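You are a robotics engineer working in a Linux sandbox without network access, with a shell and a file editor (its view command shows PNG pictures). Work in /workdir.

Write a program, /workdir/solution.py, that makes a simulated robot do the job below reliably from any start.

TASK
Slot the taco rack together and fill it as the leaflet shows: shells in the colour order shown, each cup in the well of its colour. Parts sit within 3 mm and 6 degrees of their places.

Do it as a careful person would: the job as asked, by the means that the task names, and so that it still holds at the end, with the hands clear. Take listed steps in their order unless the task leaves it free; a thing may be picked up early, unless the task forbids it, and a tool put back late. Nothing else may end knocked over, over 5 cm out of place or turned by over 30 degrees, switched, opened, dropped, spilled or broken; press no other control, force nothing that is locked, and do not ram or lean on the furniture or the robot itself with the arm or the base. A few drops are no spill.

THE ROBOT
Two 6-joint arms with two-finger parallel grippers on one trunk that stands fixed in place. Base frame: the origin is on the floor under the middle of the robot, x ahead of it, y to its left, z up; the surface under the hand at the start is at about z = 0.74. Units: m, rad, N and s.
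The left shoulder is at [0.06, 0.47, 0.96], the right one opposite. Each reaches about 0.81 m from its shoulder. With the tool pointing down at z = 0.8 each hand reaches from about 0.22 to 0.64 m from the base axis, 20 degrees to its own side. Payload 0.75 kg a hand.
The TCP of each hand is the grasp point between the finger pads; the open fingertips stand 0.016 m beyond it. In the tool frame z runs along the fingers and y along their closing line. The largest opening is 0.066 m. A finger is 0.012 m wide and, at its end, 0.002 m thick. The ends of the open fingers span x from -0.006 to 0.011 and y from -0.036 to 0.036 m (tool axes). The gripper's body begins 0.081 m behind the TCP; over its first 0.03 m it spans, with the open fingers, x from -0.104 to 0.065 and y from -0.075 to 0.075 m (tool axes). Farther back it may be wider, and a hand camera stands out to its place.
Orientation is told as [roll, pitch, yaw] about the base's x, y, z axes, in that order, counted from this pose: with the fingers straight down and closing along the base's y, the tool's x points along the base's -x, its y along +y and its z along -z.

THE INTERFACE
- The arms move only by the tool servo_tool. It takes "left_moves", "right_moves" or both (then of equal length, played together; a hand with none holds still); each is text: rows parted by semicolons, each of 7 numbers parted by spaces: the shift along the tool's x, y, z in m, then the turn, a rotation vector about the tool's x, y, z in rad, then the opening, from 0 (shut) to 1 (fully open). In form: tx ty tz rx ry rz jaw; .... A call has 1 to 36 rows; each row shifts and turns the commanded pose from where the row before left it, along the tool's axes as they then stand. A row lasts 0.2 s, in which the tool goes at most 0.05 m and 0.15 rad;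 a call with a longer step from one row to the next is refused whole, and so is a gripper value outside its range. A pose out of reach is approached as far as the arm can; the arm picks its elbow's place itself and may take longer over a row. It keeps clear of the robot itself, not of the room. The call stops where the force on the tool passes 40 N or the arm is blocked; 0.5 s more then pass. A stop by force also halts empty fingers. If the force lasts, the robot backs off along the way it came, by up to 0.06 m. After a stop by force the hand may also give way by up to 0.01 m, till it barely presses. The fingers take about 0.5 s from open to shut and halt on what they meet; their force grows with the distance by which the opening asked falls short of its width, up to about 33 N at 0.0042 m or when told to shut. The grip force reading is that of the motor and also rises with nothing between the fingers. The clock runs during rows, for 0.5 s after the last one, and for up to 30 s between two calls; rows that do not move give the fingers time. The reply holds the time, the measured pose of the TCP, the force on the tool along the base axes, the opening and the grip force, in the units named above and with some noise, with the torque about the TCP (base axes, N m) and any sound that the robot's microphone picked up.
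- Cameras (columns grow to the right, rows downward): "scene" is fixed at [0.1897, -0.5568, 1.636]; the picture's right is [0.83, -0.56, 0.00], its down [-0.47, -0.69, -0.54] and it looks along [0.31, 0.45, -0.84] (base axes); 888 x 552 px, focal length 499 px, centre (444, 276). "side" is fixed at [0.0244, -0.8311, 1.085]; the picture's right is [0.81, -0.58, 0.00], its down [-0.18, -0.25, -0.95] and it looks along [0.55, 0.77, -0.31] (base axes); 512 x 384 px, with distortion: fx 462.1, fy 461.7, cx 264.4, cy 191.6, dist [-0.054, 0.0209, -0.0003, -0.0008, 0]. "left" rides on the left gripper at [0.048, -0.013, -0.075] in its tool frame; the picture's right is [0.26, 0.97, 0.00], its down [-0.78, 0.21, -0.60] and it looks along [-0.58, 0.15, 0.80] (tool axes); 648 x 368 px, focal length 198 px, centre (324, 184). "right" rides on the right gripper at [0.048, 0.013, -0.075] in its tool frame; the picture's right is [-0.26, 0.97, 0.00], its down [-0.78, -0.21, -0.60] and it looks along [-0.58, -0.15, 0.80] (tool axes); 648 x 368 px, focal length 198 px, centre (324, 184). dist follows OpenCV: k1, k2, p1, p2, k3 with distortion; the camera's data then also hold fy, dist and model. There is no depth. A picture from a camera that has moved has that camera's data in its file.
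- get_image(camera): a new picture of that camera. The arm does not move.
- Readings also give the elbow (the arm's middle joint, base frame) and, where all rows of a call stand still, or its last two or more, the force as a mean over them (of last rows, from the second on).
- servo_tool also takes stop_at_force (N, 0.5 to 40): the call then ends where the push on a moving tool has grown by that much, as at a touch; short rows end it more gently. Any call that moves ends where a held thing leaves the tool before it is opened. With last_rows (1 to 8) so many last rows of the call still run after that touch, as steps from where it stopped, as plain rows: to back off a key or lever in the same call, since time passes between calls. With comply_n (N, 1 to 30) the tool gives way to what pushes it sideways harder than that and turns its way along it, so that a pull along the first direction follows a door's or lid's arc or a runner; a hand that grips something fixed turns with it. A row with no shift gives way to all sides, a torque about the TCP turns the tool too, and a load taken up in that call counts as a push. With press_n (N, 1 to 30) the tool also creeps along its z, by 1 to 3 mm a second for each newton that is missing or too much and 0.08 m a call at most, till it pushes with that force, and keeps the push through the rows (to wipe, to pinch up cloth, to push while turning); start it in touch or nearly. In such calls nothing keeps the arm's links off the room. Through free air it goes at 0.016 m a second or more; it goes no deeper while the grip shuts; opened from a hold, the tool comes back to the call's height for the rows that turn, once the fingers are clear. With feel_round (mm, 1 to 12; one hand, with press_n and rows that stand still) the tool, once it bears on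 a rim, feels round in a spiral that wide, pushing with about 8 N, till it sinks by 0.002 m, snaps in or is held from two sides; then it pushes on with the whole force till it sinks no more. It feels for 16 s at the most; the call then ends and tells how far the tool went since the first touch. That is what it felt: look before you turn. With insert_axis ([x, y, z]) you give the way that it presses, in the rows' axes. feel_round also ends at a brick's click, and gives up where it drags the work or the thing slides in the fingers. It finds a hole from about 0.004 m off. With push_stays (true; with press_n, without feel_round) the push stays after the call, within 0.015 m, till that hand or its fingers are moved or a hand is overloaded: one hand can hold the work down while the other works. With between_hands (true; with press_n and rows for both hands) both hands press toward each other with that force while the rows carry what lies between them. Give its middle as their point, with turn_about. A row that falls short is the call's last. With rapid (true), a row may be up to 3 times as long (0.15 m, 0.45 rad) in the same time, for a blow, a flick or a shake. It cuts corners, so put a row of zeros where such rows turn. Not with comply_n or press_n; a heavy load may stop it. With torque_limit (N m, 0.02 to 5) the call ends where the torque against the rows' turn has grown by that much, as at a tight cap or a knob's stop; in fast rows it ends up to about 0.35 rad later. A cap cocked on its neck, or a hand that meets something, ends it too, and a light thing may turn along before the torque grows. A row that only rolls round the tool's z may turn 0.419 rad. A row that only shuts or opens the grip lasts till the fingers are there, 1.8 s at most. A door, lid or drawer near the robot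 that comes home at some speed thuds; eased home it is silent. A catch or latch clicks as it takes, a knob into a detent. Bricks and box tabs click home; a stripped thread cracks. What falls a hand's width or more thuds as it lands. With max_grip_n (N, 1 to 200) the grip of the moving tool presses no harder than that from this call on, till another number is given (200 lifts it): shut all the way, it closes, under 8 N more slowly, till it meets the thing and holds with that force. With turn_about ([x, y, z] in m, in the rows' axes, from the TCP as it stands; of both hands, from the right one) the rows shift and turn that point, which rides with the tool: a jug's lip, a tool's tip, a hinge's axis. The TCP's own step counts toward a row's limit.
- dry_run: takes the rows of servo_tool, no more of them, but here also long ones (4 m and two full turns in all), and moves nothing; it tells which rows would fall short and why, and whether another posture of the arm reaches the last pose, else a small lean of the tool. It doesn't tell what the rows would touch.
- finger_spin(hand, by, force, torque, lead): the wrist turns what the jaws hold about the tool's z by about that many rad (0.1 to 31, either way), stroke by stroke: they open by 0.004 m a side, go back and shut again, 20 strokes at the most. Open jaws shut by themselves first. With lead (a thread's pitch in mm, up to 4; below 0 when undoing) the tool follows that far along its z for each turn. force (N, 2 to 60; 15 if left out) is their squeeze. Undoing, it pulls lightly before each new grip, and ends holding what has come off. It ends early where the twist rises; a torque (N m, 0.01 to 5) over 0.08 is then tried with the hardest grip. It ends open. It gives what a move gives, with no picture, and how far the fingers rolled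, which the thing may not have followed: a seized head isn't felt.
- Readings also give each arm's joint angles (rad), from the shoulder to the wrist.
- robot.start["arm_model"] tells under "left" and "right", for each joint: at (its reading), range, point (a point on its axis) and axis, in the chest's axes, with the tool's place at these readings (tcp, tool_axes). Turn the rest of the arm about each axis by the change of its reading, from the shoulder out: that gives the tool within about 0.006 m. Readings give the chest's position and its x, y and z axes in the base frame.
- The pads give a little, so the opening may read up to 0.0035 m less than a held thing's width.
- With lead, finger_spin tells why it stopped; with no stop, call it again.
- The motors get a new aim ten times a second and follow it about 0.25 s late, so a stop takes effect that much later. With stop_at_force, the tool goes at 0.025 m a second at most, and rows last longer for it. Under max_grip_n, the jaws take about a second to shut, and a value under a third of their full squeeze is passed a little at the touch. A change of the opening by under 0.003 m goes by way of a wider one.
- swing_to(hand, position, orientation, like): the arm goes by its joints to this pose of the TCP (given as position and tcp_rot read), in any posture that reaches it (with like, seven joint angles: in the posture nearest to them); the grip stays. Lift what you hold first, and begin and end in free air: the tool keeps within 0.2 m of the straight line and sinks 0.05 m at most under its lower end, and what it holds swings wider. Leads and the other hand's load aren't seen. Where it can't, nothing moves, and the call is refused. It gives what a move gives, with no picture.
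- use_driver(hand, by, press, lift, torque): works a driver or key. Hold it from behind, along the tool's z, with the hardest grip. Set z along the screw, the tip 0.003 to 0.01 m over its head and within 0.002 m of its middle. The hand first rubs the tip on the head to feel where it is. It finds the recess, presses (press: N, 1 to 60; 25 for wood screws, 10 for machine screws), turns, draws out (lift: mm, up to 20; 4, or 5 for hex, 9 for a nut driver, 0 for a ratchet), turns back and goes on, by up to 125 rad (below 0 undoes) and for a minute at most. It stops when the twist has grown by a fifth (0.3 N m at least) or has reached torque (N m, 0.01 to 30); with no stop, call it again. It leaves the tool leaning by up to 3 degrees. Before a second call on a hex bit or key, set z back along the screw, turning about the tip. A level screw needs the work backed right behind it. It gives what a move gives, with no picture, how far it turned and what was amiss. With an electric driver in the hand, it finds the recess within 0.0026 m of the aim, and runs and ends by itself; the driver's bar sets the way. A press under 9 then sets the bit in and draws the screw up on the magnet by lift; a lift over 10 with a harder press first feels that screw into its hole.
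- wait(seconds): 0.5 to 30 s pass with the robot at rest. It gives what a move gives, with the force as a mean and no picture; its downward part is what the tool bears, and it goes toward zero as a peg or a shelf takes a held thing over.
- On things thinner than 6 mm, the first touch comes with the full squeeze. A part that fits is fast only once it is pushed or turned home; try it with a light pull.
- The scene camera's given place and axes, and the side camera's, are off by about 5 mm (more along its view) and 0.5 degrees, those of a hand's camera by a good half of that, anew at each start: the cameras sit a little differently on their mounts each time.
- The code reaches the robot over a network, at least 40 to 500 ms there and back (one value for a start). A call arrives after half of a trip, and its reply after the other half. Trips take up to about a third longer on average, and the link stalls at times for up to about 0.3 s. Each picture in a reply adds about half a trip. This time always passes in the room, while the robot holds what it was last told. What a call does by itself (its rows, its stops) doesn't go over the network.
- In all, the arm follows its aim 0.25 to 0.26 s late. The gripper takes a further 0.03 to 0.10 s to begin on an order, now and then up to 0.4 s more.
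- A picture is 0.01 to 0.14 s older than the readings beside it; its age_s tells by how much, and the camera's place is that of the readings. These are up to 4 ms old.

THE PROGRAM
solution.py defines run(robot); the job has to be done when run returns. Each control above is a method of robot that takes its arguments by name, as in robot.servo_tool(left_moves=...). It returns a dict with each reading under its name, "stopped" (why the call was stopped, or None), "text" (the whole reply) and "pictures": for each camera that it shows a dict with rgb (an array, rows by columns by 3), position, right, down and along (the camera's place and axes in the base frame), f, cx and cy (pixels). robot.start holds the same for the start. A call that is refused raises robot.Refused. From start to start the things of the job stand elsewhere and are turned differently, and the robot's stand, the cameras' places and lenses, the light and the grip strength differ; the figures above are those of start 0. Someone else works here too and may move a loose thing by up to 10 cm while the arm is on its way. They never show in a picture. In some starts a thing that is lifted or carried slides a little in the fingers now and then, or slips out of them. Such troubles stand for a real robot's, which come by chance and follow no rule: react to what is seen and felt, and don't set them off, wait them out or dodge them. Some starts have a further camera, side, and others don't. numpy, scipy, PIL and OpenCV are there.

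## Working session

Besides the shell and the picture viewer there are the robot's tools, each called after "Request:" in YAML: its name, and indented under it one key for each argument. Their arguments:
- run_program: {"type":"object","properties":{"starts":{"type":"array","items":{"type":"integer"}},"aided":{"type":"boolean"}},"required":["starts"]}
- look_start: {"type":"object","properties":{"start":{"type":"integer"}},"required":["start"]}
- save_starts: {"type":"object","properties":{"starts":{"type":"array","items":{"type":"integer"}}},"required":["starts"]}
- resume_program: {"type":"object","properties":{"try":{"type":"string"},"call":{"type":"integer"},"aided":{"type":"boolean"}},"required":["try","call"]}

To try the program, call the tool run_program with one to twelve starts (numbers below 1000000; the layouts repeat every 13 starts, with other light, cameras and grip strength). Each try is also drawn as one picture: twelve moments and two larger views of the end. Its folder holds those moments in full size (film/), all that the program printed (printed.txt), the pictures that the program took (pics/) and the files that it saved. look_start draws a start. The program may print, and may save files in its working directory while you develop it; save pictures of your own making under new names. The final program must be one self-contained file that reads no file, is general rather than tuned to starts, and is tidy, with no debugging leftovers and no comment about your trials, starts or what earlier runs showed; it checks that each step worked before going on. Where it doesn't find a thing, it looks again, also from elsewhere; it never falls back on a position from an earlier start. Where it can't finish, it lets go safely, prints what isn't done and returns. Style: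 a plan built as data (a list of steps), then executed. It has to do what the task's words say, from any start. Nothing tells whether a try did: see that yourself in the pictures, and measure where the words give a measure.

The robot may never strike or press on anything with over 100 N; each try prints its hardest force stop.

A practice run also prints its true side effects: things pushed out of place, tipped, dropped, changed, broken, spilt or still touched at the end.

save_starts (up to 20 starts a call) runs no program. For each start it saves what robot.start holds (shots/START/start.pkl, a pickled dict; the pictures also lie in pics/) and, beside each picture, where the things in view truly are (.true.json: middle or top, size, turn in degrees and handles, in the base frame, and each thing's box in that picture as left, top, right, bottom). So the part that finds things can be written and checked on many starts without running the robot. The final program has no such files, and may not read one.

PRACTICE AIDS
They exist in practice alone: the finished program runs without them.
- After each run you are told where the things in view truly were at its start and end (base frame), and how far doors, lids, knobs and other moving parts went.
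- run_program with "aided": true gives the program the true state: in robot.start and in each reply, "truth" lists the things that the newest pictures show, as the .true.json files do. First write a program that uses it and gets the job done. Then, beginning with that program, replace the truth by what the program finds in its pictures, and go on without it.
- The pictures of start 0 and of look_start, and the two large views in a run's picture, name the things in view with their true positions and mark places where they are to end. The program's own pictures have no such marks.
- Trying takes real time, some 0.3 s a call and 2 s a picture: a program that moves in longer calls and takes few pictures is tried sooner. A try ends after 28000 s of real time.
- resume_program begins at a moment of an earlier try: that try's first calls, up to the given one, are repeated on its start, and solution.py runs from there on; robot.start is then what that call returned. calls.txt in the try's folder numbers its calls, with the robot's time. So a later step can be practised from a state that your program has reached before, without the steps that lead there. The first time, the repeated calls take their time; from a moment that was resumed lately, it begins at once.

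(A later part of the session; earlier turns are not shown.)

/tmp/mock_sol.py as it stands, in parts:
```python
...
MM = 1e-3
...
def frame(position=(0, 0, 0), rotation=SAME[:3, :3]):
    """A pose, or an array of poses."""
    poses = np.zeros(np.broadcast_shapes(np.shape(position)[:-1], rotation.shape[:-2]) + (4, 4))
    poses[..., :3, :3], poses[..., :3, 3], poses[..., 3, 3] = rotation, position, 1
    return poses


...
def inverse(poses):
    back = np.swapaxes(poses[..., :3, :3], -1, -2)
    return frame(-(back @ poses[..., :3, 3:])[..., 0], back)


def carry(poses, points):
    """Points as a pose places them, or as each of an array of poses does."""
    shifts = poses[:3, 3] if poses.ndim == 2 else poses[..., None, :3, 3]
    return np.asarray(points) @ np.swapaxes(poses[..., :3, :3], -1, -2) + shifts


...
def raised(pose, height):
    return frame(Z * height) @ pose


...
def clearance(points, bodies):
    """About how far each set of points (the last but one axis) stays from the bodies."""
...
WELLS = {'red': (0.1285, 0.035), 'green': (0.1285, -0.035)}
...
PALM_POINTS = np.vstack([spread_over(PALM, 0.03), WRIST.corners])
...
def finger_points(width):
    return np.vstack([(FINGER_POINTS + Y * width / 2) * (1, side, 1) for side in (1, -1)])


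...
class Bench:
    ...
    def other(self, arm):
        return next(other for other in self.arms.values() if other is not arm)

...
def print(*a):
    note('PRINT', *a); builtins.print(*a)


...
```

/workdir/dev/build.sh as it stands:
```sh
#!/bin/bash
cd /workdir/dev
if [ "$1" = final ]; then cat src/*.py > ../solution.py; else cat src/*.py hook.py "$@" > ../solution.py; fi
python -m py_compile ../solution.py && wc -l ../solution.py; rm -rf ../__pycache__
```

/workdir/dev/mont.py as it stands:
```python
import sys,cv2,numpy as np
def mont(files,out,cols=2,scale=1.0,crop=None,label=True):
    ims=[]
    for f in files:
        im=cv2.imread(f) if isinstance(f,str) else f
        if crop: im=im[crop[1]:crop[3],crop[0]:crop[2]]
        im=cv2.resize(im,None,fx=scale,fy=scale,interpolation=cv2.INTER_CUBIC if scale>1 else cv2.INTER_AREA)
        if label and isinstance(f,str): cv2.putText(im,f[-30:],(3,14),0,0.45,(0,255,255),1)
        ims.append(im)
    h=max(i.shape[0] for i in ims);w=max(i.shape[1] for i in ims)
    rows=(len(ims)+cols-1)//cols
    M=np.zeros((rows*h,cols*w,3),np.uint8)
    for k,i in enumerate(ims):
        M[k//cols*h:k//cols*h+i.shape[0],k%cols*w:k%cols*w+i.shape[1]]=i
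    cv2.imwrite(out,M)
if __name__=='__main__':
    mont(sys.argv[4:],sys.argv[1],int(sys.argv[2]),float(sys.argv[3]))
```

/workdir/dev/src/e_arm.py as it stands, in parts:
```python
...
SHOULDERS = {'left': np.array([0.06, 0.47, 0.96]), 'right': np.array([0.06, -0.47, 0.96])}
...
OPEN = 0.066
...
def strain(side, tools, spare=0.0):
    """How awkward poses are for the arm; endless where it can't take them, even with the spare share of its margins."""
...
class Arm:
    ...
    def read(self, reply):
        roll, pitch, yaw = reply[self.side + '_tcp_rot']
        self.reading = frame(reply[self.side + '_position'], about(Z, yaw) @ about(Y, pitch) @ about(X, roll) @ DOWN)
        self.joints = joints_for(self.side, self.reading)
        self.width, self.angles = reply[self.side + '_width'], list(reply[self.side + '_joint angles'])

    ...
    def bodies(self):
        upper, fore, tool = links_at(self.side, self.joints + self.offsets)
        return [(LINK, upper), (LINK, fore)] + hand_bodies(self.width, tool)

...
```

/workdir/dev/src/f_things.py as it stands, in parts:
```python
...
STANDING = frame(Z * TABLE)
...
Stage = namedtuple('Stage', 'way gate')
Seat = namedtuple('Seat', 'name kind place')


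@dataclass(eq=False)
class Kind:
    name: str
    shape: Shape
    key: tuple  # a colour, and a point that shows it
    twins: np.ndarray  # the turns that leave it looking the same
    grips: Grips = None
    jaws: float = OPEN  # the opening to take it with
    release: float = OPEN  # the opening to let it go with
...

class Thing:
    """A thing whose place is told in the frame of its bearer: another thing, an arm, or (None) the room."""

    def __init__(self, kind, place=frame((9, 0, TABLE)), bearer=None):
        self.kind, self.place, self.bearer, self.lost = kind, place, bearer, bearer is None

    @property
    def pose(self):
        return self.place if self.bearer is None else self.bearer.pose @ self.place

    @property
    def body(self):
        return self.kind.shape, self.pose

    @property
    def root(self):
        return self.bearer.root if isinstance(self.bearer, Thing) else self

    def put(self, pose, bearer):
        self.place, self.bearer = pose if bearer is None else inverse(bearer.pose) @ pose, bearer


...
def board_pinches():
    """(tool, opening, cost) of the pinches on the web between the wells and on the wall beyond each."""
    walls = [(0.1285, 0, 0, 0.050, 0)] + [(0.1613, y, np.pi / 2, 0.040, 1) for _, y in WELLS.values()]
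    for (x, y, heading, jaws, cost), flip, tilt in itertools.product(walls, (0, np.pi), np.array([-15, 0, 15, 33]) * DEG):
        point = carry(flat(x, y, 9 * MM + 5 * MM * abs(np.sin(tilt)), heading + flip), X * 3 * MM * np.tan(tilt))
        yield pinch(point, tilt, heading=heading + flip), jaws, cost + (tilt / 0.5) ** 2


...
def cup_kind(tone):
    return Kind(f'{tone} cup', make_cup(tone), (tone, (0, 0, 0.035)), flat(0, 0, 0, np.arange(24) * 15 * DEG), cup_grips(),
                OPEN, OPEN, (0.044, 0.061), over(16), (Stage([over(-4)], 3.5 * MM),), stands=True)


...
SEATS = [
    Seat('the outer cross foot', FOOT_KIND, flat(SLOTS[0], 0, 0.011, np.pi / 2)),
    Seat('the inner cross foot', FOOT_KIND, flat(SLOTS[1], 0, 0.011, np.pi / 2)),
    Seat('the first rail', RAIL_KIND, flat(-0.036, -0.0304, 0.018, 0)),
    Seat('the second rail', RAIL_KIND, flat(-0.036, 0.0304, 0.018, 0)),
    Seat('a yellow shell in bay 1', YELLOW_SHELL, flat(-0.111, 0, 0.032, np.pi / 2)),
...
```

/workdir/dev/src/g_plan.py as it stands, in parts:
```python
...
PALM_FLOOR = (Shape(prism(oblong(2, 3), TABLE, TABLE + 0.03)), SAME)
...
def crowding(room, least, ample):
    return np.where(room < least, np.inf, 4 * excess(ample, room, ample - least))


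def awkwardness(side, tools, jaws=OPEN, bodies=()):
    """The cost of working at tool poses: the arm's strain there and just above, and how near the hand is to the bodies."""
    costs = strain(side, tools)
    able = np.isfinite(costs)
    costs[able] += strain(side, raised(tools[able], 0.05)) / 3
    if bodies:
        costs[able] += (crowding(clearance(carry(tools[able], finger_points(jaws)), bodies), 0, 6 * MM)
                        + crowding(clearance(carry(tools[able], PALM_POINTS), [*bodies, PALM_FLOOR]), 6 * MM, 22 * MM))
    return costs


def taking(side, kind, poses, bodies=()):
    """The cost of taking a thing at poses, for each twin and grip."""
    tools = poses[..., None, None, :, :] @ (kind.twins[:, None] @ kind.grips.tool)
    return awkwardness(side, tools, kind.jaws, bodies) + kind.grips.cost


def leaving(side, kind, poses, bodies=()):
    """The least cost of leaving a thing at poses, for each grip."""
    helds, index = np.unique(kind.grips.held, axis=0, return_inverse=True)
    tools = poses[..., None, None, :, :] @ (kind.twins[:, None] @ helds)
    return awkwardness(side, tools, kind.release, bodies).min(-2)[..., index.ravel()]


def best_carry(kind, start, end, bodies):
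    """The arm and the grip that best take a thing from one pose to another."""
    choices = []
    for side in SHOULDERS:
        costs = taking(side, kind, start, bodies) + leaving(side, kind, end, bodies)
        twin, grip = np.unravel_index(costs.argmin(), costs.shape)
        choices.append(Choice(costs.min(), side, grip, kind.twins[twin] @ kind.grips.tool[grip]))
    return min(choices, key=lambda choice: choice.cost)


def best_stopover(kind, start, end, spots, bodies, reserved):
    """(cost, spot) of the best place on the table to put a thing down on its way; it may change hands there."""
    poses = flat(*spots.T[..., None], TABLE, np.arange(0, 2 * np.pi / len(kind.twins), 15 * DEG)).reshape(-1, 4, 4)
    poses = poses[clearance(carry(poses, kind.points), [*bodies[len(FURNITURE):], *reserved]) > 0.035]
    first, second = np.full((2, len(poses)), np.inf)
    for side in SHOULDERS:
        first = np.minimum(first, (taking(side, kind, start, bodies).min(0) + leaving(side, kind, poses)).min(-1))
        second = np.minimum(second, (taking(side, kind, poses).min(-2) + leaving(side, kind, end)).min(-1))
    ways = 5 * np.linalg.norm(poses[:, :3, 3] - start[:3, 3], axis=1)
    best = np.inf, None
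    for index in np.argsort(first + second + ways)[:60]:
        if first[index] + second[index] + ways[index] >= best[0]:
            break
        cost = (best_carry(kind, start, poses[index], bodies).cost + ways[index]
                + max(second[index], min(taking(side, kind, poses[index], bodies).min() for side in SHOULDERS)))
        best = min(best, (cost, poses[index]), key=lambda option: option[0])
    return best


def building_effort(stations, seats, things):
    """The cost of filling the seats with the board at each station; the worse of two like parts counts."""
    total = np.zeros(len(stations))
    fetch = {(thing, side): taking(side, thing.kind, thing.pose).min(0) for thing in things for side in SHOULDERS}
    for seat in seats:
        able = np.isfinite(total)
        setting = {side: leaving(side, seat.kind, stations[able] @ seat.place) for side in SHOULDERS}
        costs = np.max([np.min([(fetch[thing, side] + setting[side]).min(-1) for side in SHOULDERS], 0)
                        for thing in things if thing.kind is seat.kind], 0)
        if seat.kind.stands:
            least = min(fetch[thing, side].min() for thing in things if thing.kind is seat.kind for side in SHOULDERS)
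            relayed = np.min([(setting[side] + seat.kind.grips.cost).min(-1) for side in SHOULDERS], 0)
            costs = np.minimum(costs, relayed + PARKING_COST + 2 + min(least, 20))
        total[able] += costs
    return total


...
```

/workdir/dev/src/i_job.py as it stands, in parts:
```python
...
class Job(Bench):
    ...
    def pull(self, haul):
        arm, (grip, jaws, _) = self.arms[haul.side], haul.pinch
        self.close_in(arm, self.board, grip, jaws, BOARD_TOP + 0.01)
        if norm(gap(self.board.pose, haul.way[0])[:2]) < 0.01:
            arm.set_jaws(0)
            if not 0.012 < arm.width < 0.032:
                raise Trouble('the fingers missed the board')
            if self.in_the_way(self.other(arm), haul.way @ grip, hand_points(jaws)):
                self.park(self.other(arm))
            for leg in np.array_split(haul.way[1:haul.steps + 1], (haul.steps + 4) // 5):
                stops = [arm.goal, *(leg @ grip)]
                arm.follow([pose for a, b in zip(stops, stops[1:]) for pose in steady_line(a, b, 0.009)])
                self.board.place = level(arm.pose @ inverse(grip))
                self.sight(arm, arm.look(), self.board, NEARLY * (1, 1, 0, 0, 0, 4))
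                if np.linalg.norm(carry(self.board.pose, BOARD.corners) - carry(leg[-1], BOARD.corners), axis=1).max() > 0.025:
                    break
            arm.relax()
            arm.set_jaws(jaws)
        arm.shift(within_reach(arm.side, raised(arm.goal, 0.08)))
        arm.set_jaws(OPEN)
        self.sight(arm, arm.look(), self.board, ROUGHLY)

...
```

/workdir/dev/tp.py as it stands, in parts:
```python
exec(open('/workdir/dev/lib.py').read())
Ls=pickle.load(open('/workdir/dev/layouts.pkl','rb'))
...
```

```bash
cd /workdir/dev && python - <<'E'
p='src/g_plan.py'; s=open(p).read()
a=s.index('def awkwardness('); b=s.index('def taking(')
s=s[:a]+'''def nearness(tools, jaws, bodies):
    """The cost of how near the hand comes to the bodies at tool poses."""
    return (crowding(clearance(carry(tools, finger_points(jaws)), bodies), 0, 6 * MM)
            + crowding(clearance(carry(tools, PALM_POINTS), [*bodies, PALM_FLOOR]), 6 * MM, 22 * MM))


def awkwardness(side, tools, jaws=OPEN, bodies=()):
    """The cost of working at tool poses: the arm's strain there and just above, and the hand's nearness to the bodies."""
    costs = strain(side, tools)
    able = np.isfinite(costs)
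    costs[able] += strain(side, raised(tools[able], 0.05)) / 3
    if bodies:
        costs[able] += nearness(tools[able], jaws, bodies)
    return costs


'''+s[b:]
a=s.index('def leaving('); b=s.index('def best_carry(')
s=s[:a]+'''def leaving(side, kind, poses, bodies=(), neighbours=()):
    """The least cost of leaving a thing at poses, for each grip; neighbours are bodies in the thing's own frame."""
    helds, index = np.unique(kind.grips.held, axis=0, return_inverse=True)
    grips = kind.twins[:, None] @ helds
    costs = awkwardness(side, poses[..., None, None, :, :] @ grips, kind.release, bodies)
    return (costs + nearness(grips, kind.release, neighbours)).min(-2)[..., index.ravel()]


'''.replace("return (costs + nearness(grips, kind.release, neighbours)).min(-2)[..., index.ravel()]",
"""if neighbours:
        costs += nearness(STANDING @ grips, kind.release, [(shape, STANDING @ place) for shape, place in neighbours])
    return costs.min(-2)[..., index.ravel()]""")+s[b:]
s=s.replace("leaving(side, kind, end)).min(-1))","leaving(side, kind, end, bodies)).min(-1))")
s=s.replace("        setting = {side: leaving(side, seat.kind, stations[able] @ seat.place) for side in SHOULDERS}\n",
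"""        rack = [(other.kind.shape, inverse(seat.place) @ other.place) for other in SEATS[:SEATS.index(seat)]]
        setting = {side: leaving(side, seat.kind, stations[able] @ seat.place, neighbours=rack) for side in SHOULDERS}
""")
open(p,'w').write(s)
p='src/f_things.py'; s=open(p).read()
s=s.replace("Seat = namedtuple('Seat', 'name kind place')\n","")
s=s.replace("class Thing:","""@dataclass(eq=False)
class Seat:
    name: str
    kind: Kind
    place: np.ndarray  # in the board's frame


class Thing:""")
s=s.replace("OPEN, OPEN, (0.044, 0.061)","OPEN, 0.064, (0.044, 0.060)")
open(p,'w').write(s)
E
cd /workdir; export OMP_NUM_THREADS=1 OPENBLAS_NUM_THREADS=1; python - <<'E'
exec(open('/workdir/dev/lib.py').read())
for seat in SEATS[4:]:
    rack=[(o.kind.shape,STANDING@o.place) for o in SEATS[:SEATS.index(seat)]]
    k=seat.kind; H=np.unique(k.grips.held,axis=0) if 'shell' in k.name else k.grips.held
    print(seat.name); print(nearness(STANDING@seat.place@k.twins[:,None]@H,k.release,rack).T[:,:24].round(1) if 'cup' in k.name else nearness(STANDING@seat.place@H,k.release,rack).round(1))
E
python dev/tp.py 0 1 2 3 4 5 6 7 8 9 10 11 12
```

```text
a yellow shell in bay 1
[0.3 0.3 0.  0.  0.  0.  0.  0.  0.  0.  0.  0.  0.  0.  0.  0.  0.  0.  0.  0.  0.  0.  0.  0.  0.  0.  0.  0.  0.  0. ]
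a yellow shell in bay 3
[0.3 0.3 0.  0.  0.  0.  0.  0.  0.  0.  0.  0.  0.  0.  0.  0.  0.  0.  0.  0.  0.  0.  0.  0.  0.  0.  0.  0.  0.  0. ]
a purple shell in bay 2
[inf inf 2.2 2.2 0.3 0.3 1.3 1.3 0.9 0.9 1.9 1.9 0.1 0.1 0.6 0.6 2.1 2.1 0.  0.  1.1 1.1 inf inf 0.  0.  0.8 0.8 inf inf]
a purple shell in bay 4
[inf 0.3 2.2 0.  0.3 0.  1.3 0.  0.9 0.  1.9 0.  0.1 0.  0.6 0.  2.1 0.  0.  0.  1.1 0.  inf 0.  0.  0.  0.8 0.  inf 0. ]
the red cup
[[0.  0.  0.  0.  1.3 inf 1.1 inf 0.1 0.  0.  0.  0.  0.  0.  0.  0.  1.  inf 1.7 2.4 0.  0.  0. ]
 [0.3 0.3 0.3 0.3 2.9 inf 2.5 inf 0.  0.  0.  0.  0.  0.  0.  0.  0.  0.2 inf 3.2 inf 0.5 0.3 0.3]
 [inf inf inf inf inf inf 3.5 inf 0.  0.  0.  0.  0.  0.  0.  0.  0.  0.2 inf 3.5 inf 3.6 inf inf]
 [inf inf inf inf inf inf 6.5 inf 0.7 0.  0.  0.  0.  0.  0.  0.  0.  1.1 inf inf inf inf inf inf]
 [inf inf inf inf inf inf inf inf 1.5 0.  0.  0.  0.  0.  0.  0.  0.  2.1 inf inf inf inf inf inf]]
the green cup
[[inf inf 1.  0.  2.4 1.7 inf 1.  0.  0.  1.  inf inf inf inf 0.  0.1 inf 1.1 inf 1.3 0.  inf inf]
 [inf inf 0.7 0.5 inf 3.2 inf 0.2 0.  0.  0.4 inf inf inf inf 0.2 0.  inf 2.5 inf 2.9 0.5 inf inf]
 [inf inf inf 3.7 inf 3.5 inf 0.2 0.  0.  0.  2.9 2.9 inf inf 1.4 0.  inf 3.5 inf inf inf inf inf]
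 [inf inf inf inf inf inf inf 1.1 0.  0.  0.  2.1 2.1 inf inf 2.8 0.7 inf 6.5 inf inf inf inf inf]
 [inf inf inf inf inf inf inf 2.1 0.  0.  0.  1.5 2.  inf inf inf 1.7 inf inf inf inf inf inf inf]]
0 cost 30.5 effort 13.8 [0.34 0.04] -90 right 0.05 14 ['red cup'] 4.9s
1 cost 35.6 effort 9.9 [ 0.34 -0.06] -110 right 0.04 14 ['yellow shell', 'red cup'] 3.8s
2 cost 39.1 effort 13.6 [ 0.34 -0.01] -111 right 0.04 14 ['red cup', 'green cup'] 4.5s
3 cost 41.8 effort 19.9 [ 0.34 -0.01] -99 right 0.04 14 ['red cup', 'green cup'] 5.1s
4 cost 42.7 effort 12.0 [0.39 0.07] -175 left 0.04 8 ['yellow shell', 'red cup', 'green cup'] 5.2s
5 cost 34.1 effort 12.4 [ 0.28 -0.01] -87 right 0.04 14 ['red cup', 'green cup'] 5.5s
6 cost 38.4 effort 16.4 [0.39 0.09] 21 right 0.04 8 ['green cup'] 5.6s
7 stay [inf]
8 cost 31.8 effort 10.1 [ 0.34 -0.06] -108 right 0.04 14 ['red cup', 'green cup'] 5.9s
9 cost 33.9 effort 14.3 [0.39 0.09] -32 right 0.04 12 ['red cup'] 4.3s
10 cost 28.5 effort 6.5 [ 0.29 -0.01] -92 right 0.04 14 ['purple shell', 'red cup'] 5.5s
11 cost 40.2 effort 17.7 [0.39 0.09] -20 right 0.04 14 ['purple shell', 'green cup'] 11.2s
12 cost 32.1 effort 8.0 [ 0.34 -0.06] -116 right 0.04 14 ['red cup', 'green cup'] 5.6s
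```

```bash
cd /workdir/dev && python - <<'E'
p='src/f_things.py'; s=open(p).read()
s=s.replace('''    """(tool, opening, cost) of the pinches on the web between the wells and on the wall beyond each."""
    walls = [(0.1285, 0, 0, 0.050, 0)] + [(0.1613, y, np.pi / 2, 0.040, 1) for _, y in WELLS.values()]
''','''    """(tool, opening, cost) of the pinches on the web between the wells and on the walls round them."""
    walls = [(0.1285, 0, 0, 0.050, 0.5)]
    for side in (1, -1):
        walls += [(0.1613, 0.035 * side, np.pi / 2, 0.040, 1), (0.1285, 0.066 * side, 0, 0.038, 1)]
''')
open(p,'w').write(s)
p='src/i_job.py'; s=open(p).read()
s=s.replace("if not 0.012 < arm.width < 0.032:","if not 0.009 < arm.width < 0.032:")
open(p,'w').write(s)
E
cd /workdir; export OMP_NUM_THREADS=1 OPENBLAS_NUM_THREADS=1; python dev/tp.py 7 4 11; (timeout 500 python dev/mock.py 7 > /tmp/m7.out 2>&1 &  timeout 500 python dev/mock.py 11 > /tmp/m11.out 2>&1; wait); cat /tmp/m7.out /tmp/m11.out; grep -h "MOCK\|haul\|put down" /tmp/mock_7.txt /tmp/mock_11.txt | cut -c1-160; dev/build.sh
```

```text
7 cost 24.5 effort 19.2 [ 0.39 -0.01] -14 left 0.038 14 [] 4.9s
4 cost 43.0 effort 12.0 [0.39 0.07] -175 left 0.04 8 ['yellow shell', 'red cup', 'green cup'] 5.8s
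11 cost 40.2 effort 17.7 [0.39 0.09] -20 right 0.04 14 ['purple shell', 'green cup'] 15.2s
== mock 7
The taco rack is built and filled.
[331 568s] wall 154 cpu 153
pictures 149
== mock 11
set in the inner cross foot: no arm could take a cross foot to its place
The taco rack is built and filled.
[400 727s] wall 212 cpu 211
pictures 164
[39 87s] haul (23.7, array([28.5, -0.5]), -84, 'left', (0.038, np.float64(2.3269134805909024)), 14, [])
[57 118s] haul None
[39 80s] haul None
[63 117s] haul (39.6, array([38.5, 12. ]), -30, 'right', (0.04, np.float64(2.3269134805909024)), 14, ['purple shell', 'green cup'])
[72 133s] put down purple shell [24.  -9.5]
[89 175s] put down green cup [34. 33.]
[112 218s] haul (20.9, array([38.4, 11.9]), 0, 'left', (0.038, np.float64(1.2741556778080376)), 14, [])
[131 251s] haul None
[341 602s] put down red cup [39.  -4.5]
1967 ../solution.py
```

Request:
run_program:
  starts: [0,1,2,3,4,5,6,7,8,9,10,12]
  aided: true

```text
start 0: the program ran to its end; ended at 380 s after 132 calls; force stops 0; side effects: none; picture: runs/009_start0/film.png
truly, at the start (base frame, m): taco board middle [0.577, -0.037, 0.749], turned -100.0 degrees; cross foot middle [0.532, 0.226, 0.767], turned -101.0 degrees; notched rail middle [0.545, 0.294, 0.768], turned -11.0 degrees; cross foot middle [0.525, 0.191, 0.767], turned -101.0 degrees; notched rail middle [0.539, 0.26, 0.768], turned -11.0 degrees; taco shell middle [0.74, -0.412, 0.771], turned 66.0 degrees; taco shell middle [0.711, -0.298, 0.771], turned -123.0 degrees; taco shell middle [0.464, -0.314, 0.771], turned 74.0 degrees; taco shell middle [0.547, -0.44, 0.771], turned 125.0 degrees; guacamole cup middle [0.349, -0.451, 0.76], turned -95.0 degrees; salsa cup middle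 [0.358, -0.17, 0.76], turned -60.0 degrees; slotted holder middle [0.535, 0.243, 0.751], turned -101.0 degrees
truly, at the end (base frame, m): taco board middle [0.577, -0.037, 0.749], turned -100.0 degrees; cross foot middle [0.532, 0.226, 0.767], turned -101.0 degrees; notched rail middle [0.545, 0.294, 0.768], turned -11.0 degrees; cross foot middle [0.525, 0.191, 0.767], turned -101.0 degrees; notched rail middle [0.539, 0.26, 0.768], turned -11.0 degrees; taco shell middle [0.74, -0.412, 0.771], turned 66.0 degrees; taco shell middle [0.711, -0.298, 0.771], turned -123.0 degrees; taco shell middle [0.464, -0.314, 0.771], turned 74.0 degrees; taco shell middle [0.547, -0.44, 0.771], turned 125.0 degrees; guacamole cup middle [0.349, -0.451, 0.76], turned -95.0 degrees; salsa cup middle [0.358, -0.17, 0.76], turned -60.0 degrees; taco rack leaflet middle [0.799, -0.005, 0.873], turned -91.0 degrees; slotted holder middle [0.535, 0.243, 0.751], turned -101.0 degrees; crank middle [0.38, 0.768, 0.795], turned -90.0 degrees
calibrate on the board: the right arm stopped: out of reach
calibrate on the board: the right arm stopped: out of reach
calibrate on the board: the right arm stopped: out of reach
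calibrate on the board: the right arm stopped: out of reach
calibrate on the board: the right arm stopped: out of reach
Not done: calibrate on the board; bring the board within reach; set in the outer cross foot; set in the inner cross foot; set in the first rail; set in the second rail; set in a yellow shell in bay 1; set in a yellow shell in bay 3; set in a purple shell in bay 2; set in a purple shell in bay 4; set in the red cup; set in the green cup; take the hands away
[132 380s] wall 635 cpu 83

start 1: the program ran to its end; ended at 454 s after 135 calls; force stops 0; side effects: taco shell2 broken; picture: runs/009_start1/film.png
truly, at the start (base frame, m): taco board middle [0.622, -0.109, 0.749], turned -90.0 degrees; cross foot middle [0.571, 0.163, 0.767], turned -95.0 degrees; notched rail middle [0.577, 0.233, 0.768], turned -5.0 degrees; cross foot middle [0.568, 0.128, 0.767], turned -95.0 degrees; notched rail middle [0.574, 0.198, 0.768], turned -5.0 degrees; taco shell middle [0.678, -0.427, 0.771], turned 87.0 degrees; taco shell middle [0.433, -0.491, 0.771], turned -112.0 degrees; taco shell middle [0.292, -0.117, 0.771], turned -160.0 degrees; taco shell middle [0.41, -0.331, 0.771], turned -169.0 degrees; guacamole cup middle [0.572, -0.34, 0.76], turned -62.0 degrees; salsa cup middle [0.467, 0.027, 0.76], turned -112.0 degrees; slotted holder middle [0.572, 0.181, 0.751], turned -95.0 degrees
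truly, at the end (base frame, m): taco board middle [0.347, -0.061, 0.749], turned -111.0 degrees; cross foot middle [0.571, 0.163, 0.767], turned -95.0 degrees; notched rail middle [0.577, 0.233, 0.768], turned -5.0 degrees; cross foot middle [0.568, 0.128, 0.767], turned -95.0 degrees; notched rail middle [0.574, 0.198, 0.768], turned -5.0 degrees; taco shell middle [0.678, -0.427, 0.771], turned 87.0 degrees; taco shell middle [0.433, -0.491, 0.771], turned -112.0 degrees; taco shell middle [-0.5, 10.45, -59.969], turned -160.0 degrees; taco shell middle [0.41, -0.331, 0.771], turned -169.0 degrees; guacamole cup middle [0.572, -0.34, 0.76], turned -62.0 degrees; salsa cup middle [0.315, -0.295, 0.76], turned -171.0 degrees; slotted holder middle [0.572, 0.181, 0.751], turned -95.0 degrees; taco rack leaflet middle [0.818, -0.067, 0.873], turned -89.0 degrees
set in the outer cross foot: the holder is not where it was
set in the outer cross foot: the holder is not where it was
set in the outer cross foot: the holder is not where it was
set in the outer cross foot: the holder is not where it was
set in the outer cross foot: the holder is not where it was
Not done: set in the outer cross foot; set in the inner cross foot; set in the first rail; set in the second rail; set in a yellow shell in bay 1; set in a yellow shell in bay 3; set in a purple shell in bay 2; set in a purple shell in bay 4; set in the red cup; set in the green cup; take the hands away
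[135 454s] wall 850 cpu 191

start 2: the program ran to its end; ended at 288 s after 97 calls; force stops 0; side effects: none; picture: runs/009_start2/film.png
truly, at the start (base frame, m): taco board middle [0.634, -0.09, 0.749], turned -91.0 degrees; cross foot middle [0.58, 0.207, 0.767], turned -102.0 degrees; notched rail middle [0.595, 0.275, 0.768], turned -12.0 degrees; cross foot middle [0.572, 0.173, 0.767], turned -102.0 degrees; notched rail middle [0.587, 0.241, 0.768], turned -12.0 degrees; taco shell middle [0.7, -0.462, 0.771], turned -66.0 degrees; taco shell middle [0.634, -0.345, 0.771], turned -102.0 degrees; taco shell middle [0.477, -0.293, 0.771], turned 37.0 degrees; taco shell middle [0.492, -0.453, 0.771], turned 37.0 degrees; guacamole cup middle [0.46, 0.053, 0.76], turned -24.0 degrees; salsa cup middle [0.479, -0.097, 0.76], turned -12.0 degrees; crank middle [0.43, 0.718, 0.795], turned -90.0 degrees; crank holder middle [0.41, 0.745, 0.786], turned -90.0 degrees; roaster upright middle [0.365, 0.857, 0.796], turned -90.0 degrees; mesh drum middle [0.57, 0.807, 0.786], turned -90.0 degrees
truly, at the end (base frame, m): taco board middle [0.634, -0.09, 0.749], turned -91.0 degrees; cross foot middle [0.58, 0.207, 0.767], turned -102.0 degrees; notched rail middle [0.595, 0.275, 0.768], turned -12.0 degrees; cross foot middle [0.572, 0.173, 0.767], turned -102.0 degrees; notched rail middle [0.587, 0.241, 0.768], turned -12.0 degrees; taco shell middle [0.7, -0.462, 0.771], turned -66.0 degrees; taco shell middle [0.634, -0.345, 0.771], turned -102.0 degrees; taco shell middle [0.477, -0.293, 0.771], turned 37.0 degrees; taco shell middle [0.492, -0.453, 0.771], turned 37.0 degrees; guacamole cup middle [0.46, 0.053, 0.76],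 turned -24.0 degrees; salsa cup middle [0.479, -0.097, 0.76], turned -12.0 degrees; taco rack leaflet middle [0.849, -0.037, 0.873], turned -84.0 degrees; crank middle [0.43, 0.718, 0.795], turned -90.0 degrees; crank holder middle [0.41, 0.745, 0.786], turned -90.0 degrees
calibrate on the board: not found: red cup
calibrate on the board: the right arm stopped: out of reach
calibrate on the board: the right arm has no clear way
calibrate on the board: the right arm has no clear way
calibrate on the board: the right arm has no clear way
Not done: calibrate on the board; bring the board within reach; set in the outer cross foot; set in the inner cross foot; set in the first rail; set in the second rail; set in a yellow shell in bay 1; set in a yellow shell in bay 3; set in a purple shell in bay 2; set in a purple shell in bay 4; set in the red cup; set in the green cup; take the hands away
[97 288s] wall 525 cpu 68

start 3: the program ran to its end; ended at 252 s after 98 calls; force stops 0; side effects: none; picture: runs/009_start3/film.png
truly, at the start (base frame, m): taco board middle [0.593, -0.04, 0.749], turned -99.0 degrees; cross foot middle [0.534, 0.221, 0.767], turned -65.0 degrees; notched rail middle [0.505, 0.284, 0.768], turned 25.0 degrees; cross foot middle [0.549, 0.189, 0.767], turned -65.0 degrees; notched rail middle [0.519, 0.252, 0.768], turned 25.0 degrees; taco shell middle [0.789, -0.425, 0.771], turned 135.0 degrees; taco shell middle [0.733, -0.286, 0.771], turned -83.0 degrees; taco shell middle [0.535, -0.291, 0.771], turned -86.0 degrees; taco shell middle [0.428, -0.403, 0.771], turned 66.0 degrees; guacamole cup middle [0.363, -0.121, 0.76], turned -16.0 degrees; salsa cup middle [0.416, 0.005, 0.76], turned 52.0 degrees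; slotted holder middle [0.527, 0.237, 0.751], turned -65.0 degrees; carousel foot middle [0.505, -0.86, 0.779], turned -90.0 degrees; turntable middle [0.525, -0.615, 0.759], turned -90.0 degrees; salsa pot middle [0.445, -1.0, 0.766], turned 0.0 degrees
truly, at the end (base frame, m): taco board middle [0.593, -0.04, 0.749], turned -99.0 degrees; cross foot middle [0.534, 0.221, 0.767], turned -65.0 degrees; notched rail middle [0.505, 0.284, 0.768], turned 25.0 degrees; cross foot middle [0.549, 0.189, 0.767], turned -65.0 degrees; notched rail middle [0.519, 0.252, 0.768], turned 25.0 degrees; taco shell middle [0.789, -0.425, 0.771], turned 135.0 degrees; taco shell middle [0.733, -0.286, 0.771], turned -83.0 degrees; taco shell middle [0.535, -0.291, 0.771], turned -86.0 degrees; taco shell middle [0.428, -0.403, 0.771], turned 66.0 degrees; guacamole cup middle [0.363, -0.121, 0.76], turned -16.0 degrees; salsa cup middle [0.416, 0.005, 0.76], turned 52.0 degrees; taco rack leaflet middle [0.811, -0.028, 0.873], turned -89.0 degrees; slotted holder middle [0.527, 0.237, 0.751], turned -65.0 degrees; crank middle [0.38, 0.768, 0.795], turned -90.0 degrees
calibrate on the board: the right arm stopped: out of reach
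calibrate on the board: the right arm has no clear way
calibrate on the board: the right arm has no clear way
calibrate on the board: the right arm has no clear way
calibrate on the board: the right arm has no clear way
Not done: calibrate on the board; bring the board within reach; set in the outer cross foot; set in the inner cross foot; set in the first rail; set in the second rail; set in a yellow shell in bay 1; set in a yellow shell in bay 3; set in a purple shell in bay 2; set in a purple shell in bay 4; set in the red cup; set in the green cup; take the hands away
[98 252s] wall 514 cpu 75

start 4: the program ran to its end; ended at 1056 s after 466 calls; force stops 0; side effects: none; picture: runs/009_start4/film.png
truly, at the start (base frame, m): taco board middle [0.594, -0.055, 0.749], turned 85.0 degrees; cross foot middle [0.457, 0.241, 0.767], turned -110.0 degrees; notched rail middle [0.481, 0.307, 0.768], turned -20.0 degrees; cross foot middle [0.446, 0.208, 0.767], turned -110.0 degrees; notched rail middle [0.469, 0.274, 0.768], turned -20.0 degrees; taco shell middle [0.401, -0.274, 0.771], turned -179.0 degrees; taco shell middle [0.645, -0.378, 0.771], turned -108.0 degrees; taco shell middle [0.328, -0.058, 0.771], turned -169.0 degrees; taco shell middle [0.599, -0.285, 0.771], turned -86.0 degrees; guacamole cup middle [0.442, 0.106, 0.76], turned 164.0 degrees; salsa cup middle [0.439, -0.103, 0.76], turned -33.0 degrees; slotted holder middle [0.463, 0.258, 0.751], turned -110.0 degrees
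truly, at the end (base frame, m): taco board middle [0.38, 0.064, 0.749], turned 180.0 degrees; cross foot middle [0.53, 0.063, 0.772], turned 0.0 degrees; notched rail middle [0.482, 0.309, 0.768], turned -20.0 degrees; cross foot middle [0.304, 0.061, 0.775], turned 180.0 degrees; notched rail middle [0.417, 0.092, 0.78], turned 0.0 degrees; taco shell middle [0.401, -0.274, 0.771], turned -179.0 degrees; taco shell middle [0.645, -0.378, 0.771], turned -108.0 degrees; taco shell middle [0.242, -0.097, 0.771], turned 122.0 degrees; taco shell middle [0.599, -0.285, 0.771], turned -86.0 degrees; guacamole cup middle [0.331, 0.208, 0.76], turned -166.0 degrees; salsa cup middle [0.379, -0.115, 0.76], turned -47.0 degrees; slotted holder middle [0.464, 0.26, 0.751], turned -110.0 degrees; taco rack leaflet middle [0.818, -0.043, 0.873], turned -90.0 degrees
calibrate on the board: the right arm stopped: out of reach
set in the first rail: the notched rail would not go in
set in the first rail: the left arm stopped: out of reach
set in the second rail: the holder has been moved
set in the second rail: no arm could take a notched rail to its place
set in the second rail: no arm could take a notched rail to its place
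set in the second rail: no arm could take a notched rail to its place
set in the second rail: no arm could take a notched rail to its place
Not done: set in the second rail; set in a yellow shell in bay 1; set in a yellow shell in bay 3; set in a purple shell in bay 2; set in a purple shell in bay 4; set in the red cup; set in the green cup; take the hands away
[466 1056s] wall 1917 cpu 300

start 5: the program ran to its end; ended at 229 s after 83 calls; force stops 0; side effects: none; picture: runs/009_start5/film.png
truly, at the start (base frame, m): taco board middle [0.543, -0.087, 0.749], turned -77.0 degrees; cross foot middle [0.551, 0.184, 0.767], turned -89.0 degrees; notched rail middle [0.55, 0.254, 0.768], turned 1.0 degrees; cross foot middle [0.552, 0.149, 0.767], turned -89.0 degrees; notched rail middle [0.551, 0.219, 0.768], turned 1.0 degrees; taco shell middle [0.688, -0.524, 0.771], turned 176.0 degrees; taco shell middle [0.728, -0.364, 0.771], turned -96.0 degrees; taco shell middle [0.578, -0.451, 0.771], turned -109.0 degrees; taco shell middle [0.394, -0.393, 0.771], turned 38.0 degrees; guacamole cup middle [0.332, -0.16, 0.76], turned -108.0 degrees; salsa cup middle [0.353, -0.068, 0.76], turned -55.0 degrees; slotted holder middle [0.551, 0.202, 0.751], turned -89.0 degrees
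truly, at the end (base frame, m): taco board middle [0.543, -0.087, 0.749], turned -77.0 degrees; cross foot middle [0.551, 0.184, 0.767], turned -89.0 degrees; notched rail middle [0.55, 0.254, 0.768], turned 1.0 degrees; cross foot middle [0.552, 0.149, 0.767], turned -89.0 degrees; notched rail middle [0.551, 0.219, 0.768], turned 1.0 degrees; taco shell middle [0.688, -0.524, 0.771], turned 176.0 degrees; taco shell middle [0.728, -0.364, 0.771], turned -96.0 degrees; taco shell middle [0.578, -0.451, 0.771], turned -109.0 degrees; taco shell middle [0.394, -0.393, 0.771], turned 38.0 degrees; guacamole cup middle [0.332, -0.16, 0.76], turned -108.0 degrees; salsa cup middle [0.353, -0.068, 0.76], turned -55.0 degrees; slotted holder middle [0.551, 0.202, 0.751], turned -89.0 degrees; taco rack leaflet middle [0.79, -0.089, 0.873], turned -95.0 degrees
calibrate on the board: the right arm stopped: out of reach
calibrate on the board: the right arm cannot reach there
calibrate on the board: the right arm cannot reach there
calibrate on the board: the right arm cannot reach there
calibrate on the board: the right arm cannot reach there
Not done: calibrate on the board; bring the board within reach; set in the outer cross foot; set in the inner cross foot; set in the first rail; set in the second rail; set in a yellow shell in bay 1; set in a yellow shell in bay 3; set in a purple shell in bay 2; set in a purple shell in bay 4; set in the red cup; set in the green cup; take the hands away
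[83 229s] wall 443 cpu 57

start 6: the program ran to its end; ended at 288 s after 106 calls; force stops 0; side effects: none; picture: runs/009_start6/film.png
truly, at the start (base frame, m): taco board middle [0.527, -0.012, 0.749], turned -89.0 degrees; cross foot middle [0.553, 0.345, 0.767], turned -90.0 degrees; notched rail middle [0.552, 0.415, 0.768], turned 0.0 degrees; cross foot middle [0.553, 0.31, 0.767], turned -90.0 degrees; notched rail middle [0.552, 0.38, 0.768], turned 0.0 degrees; taco shell middle [0.54, -0.362, 0.771], turned 83.0 degrees; taco shell middle [0.714, -0.289, 0.771], turned 3.0 degrees; taco shell middle [0.516, -0.245, 0.771], turned -91.0 degrees; taco shell middle [0.326, -0.121, 0.771], turned 71.0 degrees; guacamole cup middle [0.365, 0.043, 0.76], turned 114.0 degrees; salsa cup middle [0.396, 0.277, 0.76], turned 75.0 degrees; slotted holder middle [0.553, 0.362, 0.751], turned -90.0 degrees
truly, at the end (base frame, m): taco board middle [0.527, -0.012, 0.749], turned -89.0 degrees; cross foot middle [0.553, 0.345, 0.767], turned -90.0 degrees; notched rail middle [0.552, 0.415, 0.768], turned 0.0 degrees; cross foot middle [0.553, 0.31, 0.767], turned -90.0 degrees; notched rail middle [0.552, 0.38, 0.768], turned 0.0 degrees; taco shell middle [0.54, -0.362, 0.771], turned 83.0 degrees; taco shell middle [0.714, -0.289, 0.771], turned 3.0 degrees; taco shell middle [0.516, -0.245, 0.771], turned -91.0 degrees; taco shell middle [0.326, -0.121, 0.771], turned 71.0 degrees; guacamole cup middle [0.365, 0.043, 0.76], turned 114.0 degrees; salsa cup middle [0.396, 0.277, 0.76], turned 75.0 degrees; turntable middle [0.525, -0.515, 0.759], turned -90.0 degrees; slotted holder middle [0.553, 0.362, 0.751], turned -90.0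 degrees
calibrate on the board: not found: red cup
calibrate on the board: not found: red cup
calibrate on the board: not found: red cup
calibrate on the board: not found: red cup
calibrate on the board: the right arm stopped: out of reach
Not done: calibrate on the board; bring the board within reach; set in the outer cross foot; set in the inner cross foot; set in the first rail; set in the second rail; set in a yellow shell in bay 1; set in a yellow shell in bay 3; set in a purple shell in bay 2; set in a purple shell in bay 4; set in the red cup; set in the green cup; take the hands away
[106 288s] wall 491 cpu 52

start 7: the program ran to its end; ended at 141 s after 52 calls; force stops 0; side effects: none; picture: runs/009_start7/film.png
truly, at the start (base frame, m): taco board middle [0.43, 0.017, 0.749], turned 6.0 degrees; cross foot middle [0.433, 0.231, 0.767], turned -78.0 degrees; notched rail middle [0.418, 0.299, 0.768], turned 12.0 degrees; cross foot middle [0.44, 0.196, 0.767], turned -78.0 degrees; notched rail middle [0.425, 0.265, 0.768], turned 12.0 degrees; taco shell middle [0.628, -0.449, 0.771], turned 63.0 degrees; taco shell middle [0.673, -0.29, 0.771], turned 87.0 degrees; taco shell middle [0.502, -0.281, 0.771], turned 92.0 degrees; taco shell middle [0.426, -0.408, 0.771], turned -123.0 degrees; guacamole cup middle [0.497, -0.199, 0.76], turned -17.0 degrees; salsa cup middle [0.339, -0.226, 0.76], turned 157.0 degrees; slotted holder middle [0.429, 0.248, 0.751], turned -78.0 degrees
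truly, at the end (base frame, m): taco board middle [0.43, 0.017, 0.749], turned 6.0 degrees; cross foot middle [0.433, 0.231, 0.767], turned -78.0 degrees; notched rail middle [0.418, 0.299, 0.768], turned 12.0 degrees; cross foot middle [0.44, 0.196, 0.767], turned -78.0 degrees; notched rail middle [0.425, 0.265, 0.768], turned 12.0 degrees; taco shell middle [0.628, -0.449, 0.771], turned 63.0 degrees; taco shell middle [0.673, -0.29, 0.771], turned 87.0 degrees; taco shell middle [0.502, -0.281, 0.771], turned 92.0 degrees; taco shell middle [0.426, -0.408, 0.771], turned -123.0 degrees; guacamole cup middle [0.497, -0.199, 0.76], turned -17.0 degrees; salsa cup middle [0.339, -0.226, 0.76], turned 157.0 degrees; slotted holder middle [0.429, 0.248, 0.751], turned -78.0 degrees; taco rack leaflet middle [0.764, -0.008, 0.873], turned -100.0 degrees
calibrate on the board: the left arm stopped: out of reach
calibrate on the board: the left arm stopped: out of reach
calibrate on the board: the left arm stopped: out of reach
calibrate on the board: the left arm stopped: out of reach
calibrate on the board: the left arm stopped: out of reach
Not done: calibrate on the board; bring the board within reach; set in the outer cross foot; set in the inner cross foot; set in the first rail; set in the second rail; set in a yellow shell in bay 1; set in a yellow shell in bay 3; set in a purple shell in bay 2; set in a purple shell in bay 4; set in the red cup; set in the green cup; take the hands away
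[52 141s] wall 316 cpu 42

start 8: the program ran to its end; ended at 262 s after 86 calls; force stops 0; side effects: none; picture: runs/009_start8/film.png
truly, at the start (base frame, m): taco board middle [0.583, -0.089, 0.749], turned -98.0 degrees; cross foot middle [0.518, 0.205, 0.767], turned -58.0 degrees; notched rail middle [0.481, 0.265, 0.768], turned 32.0 degrees; cross foot middle [0.536, 0.176, 0.767], turned -58.0 degrees; notched rail middle [0.499, 0.235, 0.768], turned 32.0 degrees; taco shell middle [0.671, -0.513, 0.771], turned 10.0 degrees; taco shell middle [0.669, -0.351, 0.771], turned 87.0 degrees; taco shell middle [0.475, -0.349, 0.771], turned -93.0 degrees; taco shell middle [0.318, -0.392, 0.771], turned 15.0 degrees; guacamole cup middle [0.415, -0.26, 0.76], turned 62.0 degrees; salsa cup middle [0.384, -0.04, 0.76], turned 123.0 degrees; slotted holder middle [0.509, 0.22, 0.751], turned -58.0 degrees
truly, at the end (base frame, m): taco board middle [0.583, -0.089, 0.749], turned -98.0 degrees; cross foot middle [0.518, 0.205, 0.767], turned -58.0 degrees; notched rail middle [0.481, 0.265, 0.768], turned 32.0 degrees; cross foot middle [0.536, 0.176, 0.767], turned -58.0 degrees; notched rail middle [0.499, 0.235, 0.768], turned 32.0 degrees; taco shell middle [0.671, -0.513, 0.771], turned 10.0 degrees; taco shell middle [0.669, -0.351, 0.771], turned 87.0 degrees; taco shell middle [0.475, -0.349, 0.771], turned -93.0 degrees; taco shell middle [0.318, -0.392, 0.771], turned 15.0 degrees; guacamole cup middle [0.415, -0.26, 0.76], turned 62.0 degrees; salsa cup middle [0.384, -0.04, 0.76], turned 123.0 degrees; slotted holder middle [0.509, 0.22, 0.751], turned -58.0 degrees; taco rack leaflet middle [0.799, -0.049, 0.873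], turned -90.0 degrees
calibrate on the board: not found: red cup
calibrate on the board: not found: red cup
calibrate on the board: the right arm stopped: out of reach
calibrate on the board: the left arm stopped: out of reach
calibrate on the board: the left arm stopped: out of reach
Not done: calibrate on the board; bring the board within reach; set in the outer cross foot; set in the inner cross foot; set in the first rail; set in the second rail; set in a yellow shell in bay 1; set in a yellow shell in bay 3; set in a purple shell in bay 2; set in a purple shell in bay 4; set in the red cup; set in the green cup; take the hands away
[86 262s] wall 509 cpu 71

start 9: the program ran to its end; ended at 812 s after 304 calls; force stops 0; side effects: none; picture: runs/009_start9/film.png
truly, at the start (base frame, m): taco board middle [0.59, -0.06, 0.749], turned -82.0 degrees; cross foot middle [0.504, 0.257, 0.767], turned -107.0 degrees; notched rail middle [0.524, 0.324, 0.768], turned -17.0 degrees; cross foot middle [0.494, 0.223, 0.767], turned -107.0 degrees; notched rail middle [0.514, 0.29, 0.768], turned -17.0 degrees; taco shell middle [0.702, -0.399, 0.771], turned -67.0 degrees; taco shell middle [0.626, -0.293, 0.771], turned -94.0 degrees; taco shell middle [0.317, -0.073, 0.771], turned 7.0 degrees; taco shell middle [0.454, -0.424, 0.771], turned 71.0 degrees; guacamole cup middle [0.436, -0.245, 0.76], turned 70.0 degrees; salsa cup middle [0.435, 0.127, 0.76], turned 74.0 degrees; slotted holder middle [0.509, 0.273, 0.751], turned -107.0 degrees
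truly, at the end (base frame, m): taco board middle [0.521, 0.008, 0.749], turned -47.0 degrees; cross foot middle [0.504, 0.257, 0.767], turned -107.0 degrees; notched rail middle [0.524, 0.324, 0.768], turned -17.0 degrees; cross foot middle [0.494, 0.223, 0.767], turned -107.0 degrees; notched rail middle [0.514, 0.29, 0.768], turned -17.0 degrees; taco shell middle [0.702, -0.399, 0.771], turned -67.0 degrees; taco shell middle [0.626, -0.293, 0.771], turned -94.0 degrees; taco shell middle [0.317, -0.073, 0.771], turned 7.0 degrees; taco shell middle [0.454, -0.424, 0.771], turned 71.0 degrees; guacamole cup middle [0.436, -0.245, 0.76], turned 70.0 degrees; salsa cup middle [0.367, 0.251, 0.76], turned 120.0 degrees; slotted holder middle [0.509, 0.273, 0.751], turned -107.0 degrees; taco rack leaflet middle [0.812, -0.013, 0.873], turned -90.0 degrees
calibrate on the board: not found: red cup
calibrate on the board: the views of the board disagree
calibrate on the board: the views of the board disagree
set in the outer cross foot: the holder is not where it was
set in the outer cross foot: the holder is not where it was
set in the outer cross foot: the holder is not where it was
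set in the outer cross foot: the holder is not where it was
set in the outer cross foot: the holder is not where it was
Not done: set in the outer cross foot; set in the inner cross foot; set in the first rail; set in the second rail; set in a yellow shell in bay 1; set in a yellow shell in bay 3; set in a purple shell in bay 2; set in a purple shell in bay 4; set in the red cup; set in the green cup; take the hands away
[304 812s] wall 1236 cpu 289

start 10: the program ran to its end; ended at 211 s after 43 calls; force stops 0; side effects: none; picture: runs/009_start10/film.png
truly, at the start (base frame, m): taco board middle [0.548, -0.047, 0.749], turned -92.0 degrees; cross foot middle [0.439, 0.242, 0.767], turned -63.0 degrees; notched rail middle [0.407, 0.305, 0.768], turned 27.0 degrees; cross foot middle [0.455, 0.211, 0.767], turned -63.0 degrees; notched rail middle [0.423, 0.274, 0.768], turned 27.0 degrees; taco shell middle [0.589, -0.429, 0.771], turned -169.0 degrees; taco shell middle [0.684, -0.307, 0.771], turned 89.0 degrees; taco shell middle [0.349, -0.391, 0.771], turned -169.0 degrees; taco shell middle [0.348, -0.198, 0.771], turned 68.0 degrees; guacamole cup middle [0.446, -0.34, 0.76], turned 2.0 degrees; salsa cup middle [0.395, -0.007, 0.76], turned -53.0 degrees; slotted holder middle [0.431, 0.258, 0.751], turned -63.0 degrees
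truly, at the end (base frame, m): taco board middle [0.548, -0.047, 0.749], turned -92.0 degrees; cross foot middle [0.439, 0.242, 0.767], turned -63.0 degrees; notched rail middle [0.407, 0.305, 0.768], turned 27.0 degrees; cross foot middle [0.455, 0.211, 0.767], turned -63.0 degrees; notched rail middle [0.423, 0.274, 0.768], turned 27.0 degrees; taco shell middle [0.589, -0.429, 0.771], turned -169.0 degrees; taco shell middle [0.684, -0.307, 0.771], turned 89.0 degrees; taco shell middle [0.349, -0.391, 0.771], turned -169.0 degrees; taco shell middle [0.348, -0.198, 0.771], turned 68.0 degrees; guacamole cup middle [0.446, -0.34, 0.76], turned 2.0 degrees; salsa cup middle [0.395, -0.007, 0.76], turned -53.0 degrees; slotted holder middle [0.431, 0.258, 0.751], turned -63.0 degrees; taco rack leaflet middle [0.801, 0.018, 0.873], turned -92.0 degrees; turntable middle [0.525, -0.615, 0.759], turned -90.0 degrees
calibrate on the board: not found: holder
calibrate on the board: the left arm stopped: out of reach
calibrate on the board: the left arm has no clear way
calibrate on the board: the left arm has no clear way
calibrate on the board: the left arm has no clear way
Not done: calibrate on the board; bring the board within reach; set in the outer cross foot; set in the inner cross foot; set in the first rail; set in the second rail; set in a yellow shell in bay 1; set in a yellow shell in bay 3; set in a purple shell in bay 2; set in a purple shell in bay 4; set in the red cup; set in the green cup; take the hands away
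[43 211s] wall 501 cpu 102

start 12: the program ran to its end; ended at 250 s after 82 calls; force stops 0; side effects: none; picture: runs/009_start12/film.png
truly, at the start (base frame, m): taco board middle [0.6, -0.078, 0.749], turned -86.0 degrees; cross foot middle [0.531, 0.207, 0.767], turned -57.0 degrees; notched rail middle [0.493, 0.266, 0.768], turned 33.0 degrees; cross foot middle [0.549, 0.178, 0.767], turned -57.0 degrees; notched rail middle [0.512, 0.237, 0.768], turned 33.0 degrees; taco shell middle [0.62, -0.465, 0.771], turned -107.0 degrees; taco shell middle [0.655, -0.338, 0.771], turned 48.0 degrees; taco shell middle [0.359, -0.293, 0.771], turned 93.0 degrees; taco shell middle [0.502, -0.341, 0.771], turned -171.0 degrees; guacamole cup middle [0.402, -0.155, 0.76], turned -116.0 degrees; salsa cup middle [0.451, -0.018, 0.76], turned 68.0 degrees; slotted holder middle [0.521, 0.222, 0.751], turned -57.0 degrees
truly, at the end (base frame, m): taco board middle [0.6, -0.078, 0.749], turned -86.0 degrees; cross foot middle [0.531, 0.207, 0.767], turned -57.0 degrees; notched rail middle [0.493, 0.266, 0.768], turned 33.0 degrees; cross foot middle [0.549, 0.178, 0.767], turned -57.0 degrees; notched rail middle [0.512, 0.237, 0.768], turned 33.0 degrees; taco shell middle [0.62, -0.465, 0.771], turned -107.0 degrees; taco shell middle [0.655, -0.338, 0.771], turned 48.0 degrees; taco shell middle [0.359, -0.293, 0.771], turned 93.0 degrees; taco shell middle [0.502, -0.341, 0.771], turned -171.0 degrees; guacamole cup middle [0.402, -0.155, 0.76], turned -116.0 degrees; salsa cup middle [0.451, -0.018, 0.76], turned 68.0 degrees; slotted holder middle [0.521, 0.222, 0.751], turned -57.0 degrees
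calibrate on the board: not found: red cup
calibrate on the board: not found: red cup
calibrate on the board: not found: red cup
calibrate on the board: not found: red cup
calibrate on the board: not found: red cup
Not done: calibrate on the board; bring the board within reach; set in the outer cross foot; set in the inner cross foot; set in the first rail; set in the second rail; set in a yellow shell in bay 1; set in a yellow shell in bay 3; set in a purple shell in bay 2; set in a purple shell in bay 4; set in the red cup; set in the green cup; take the hands away
[82 250s] wall 476 cpu 64
```

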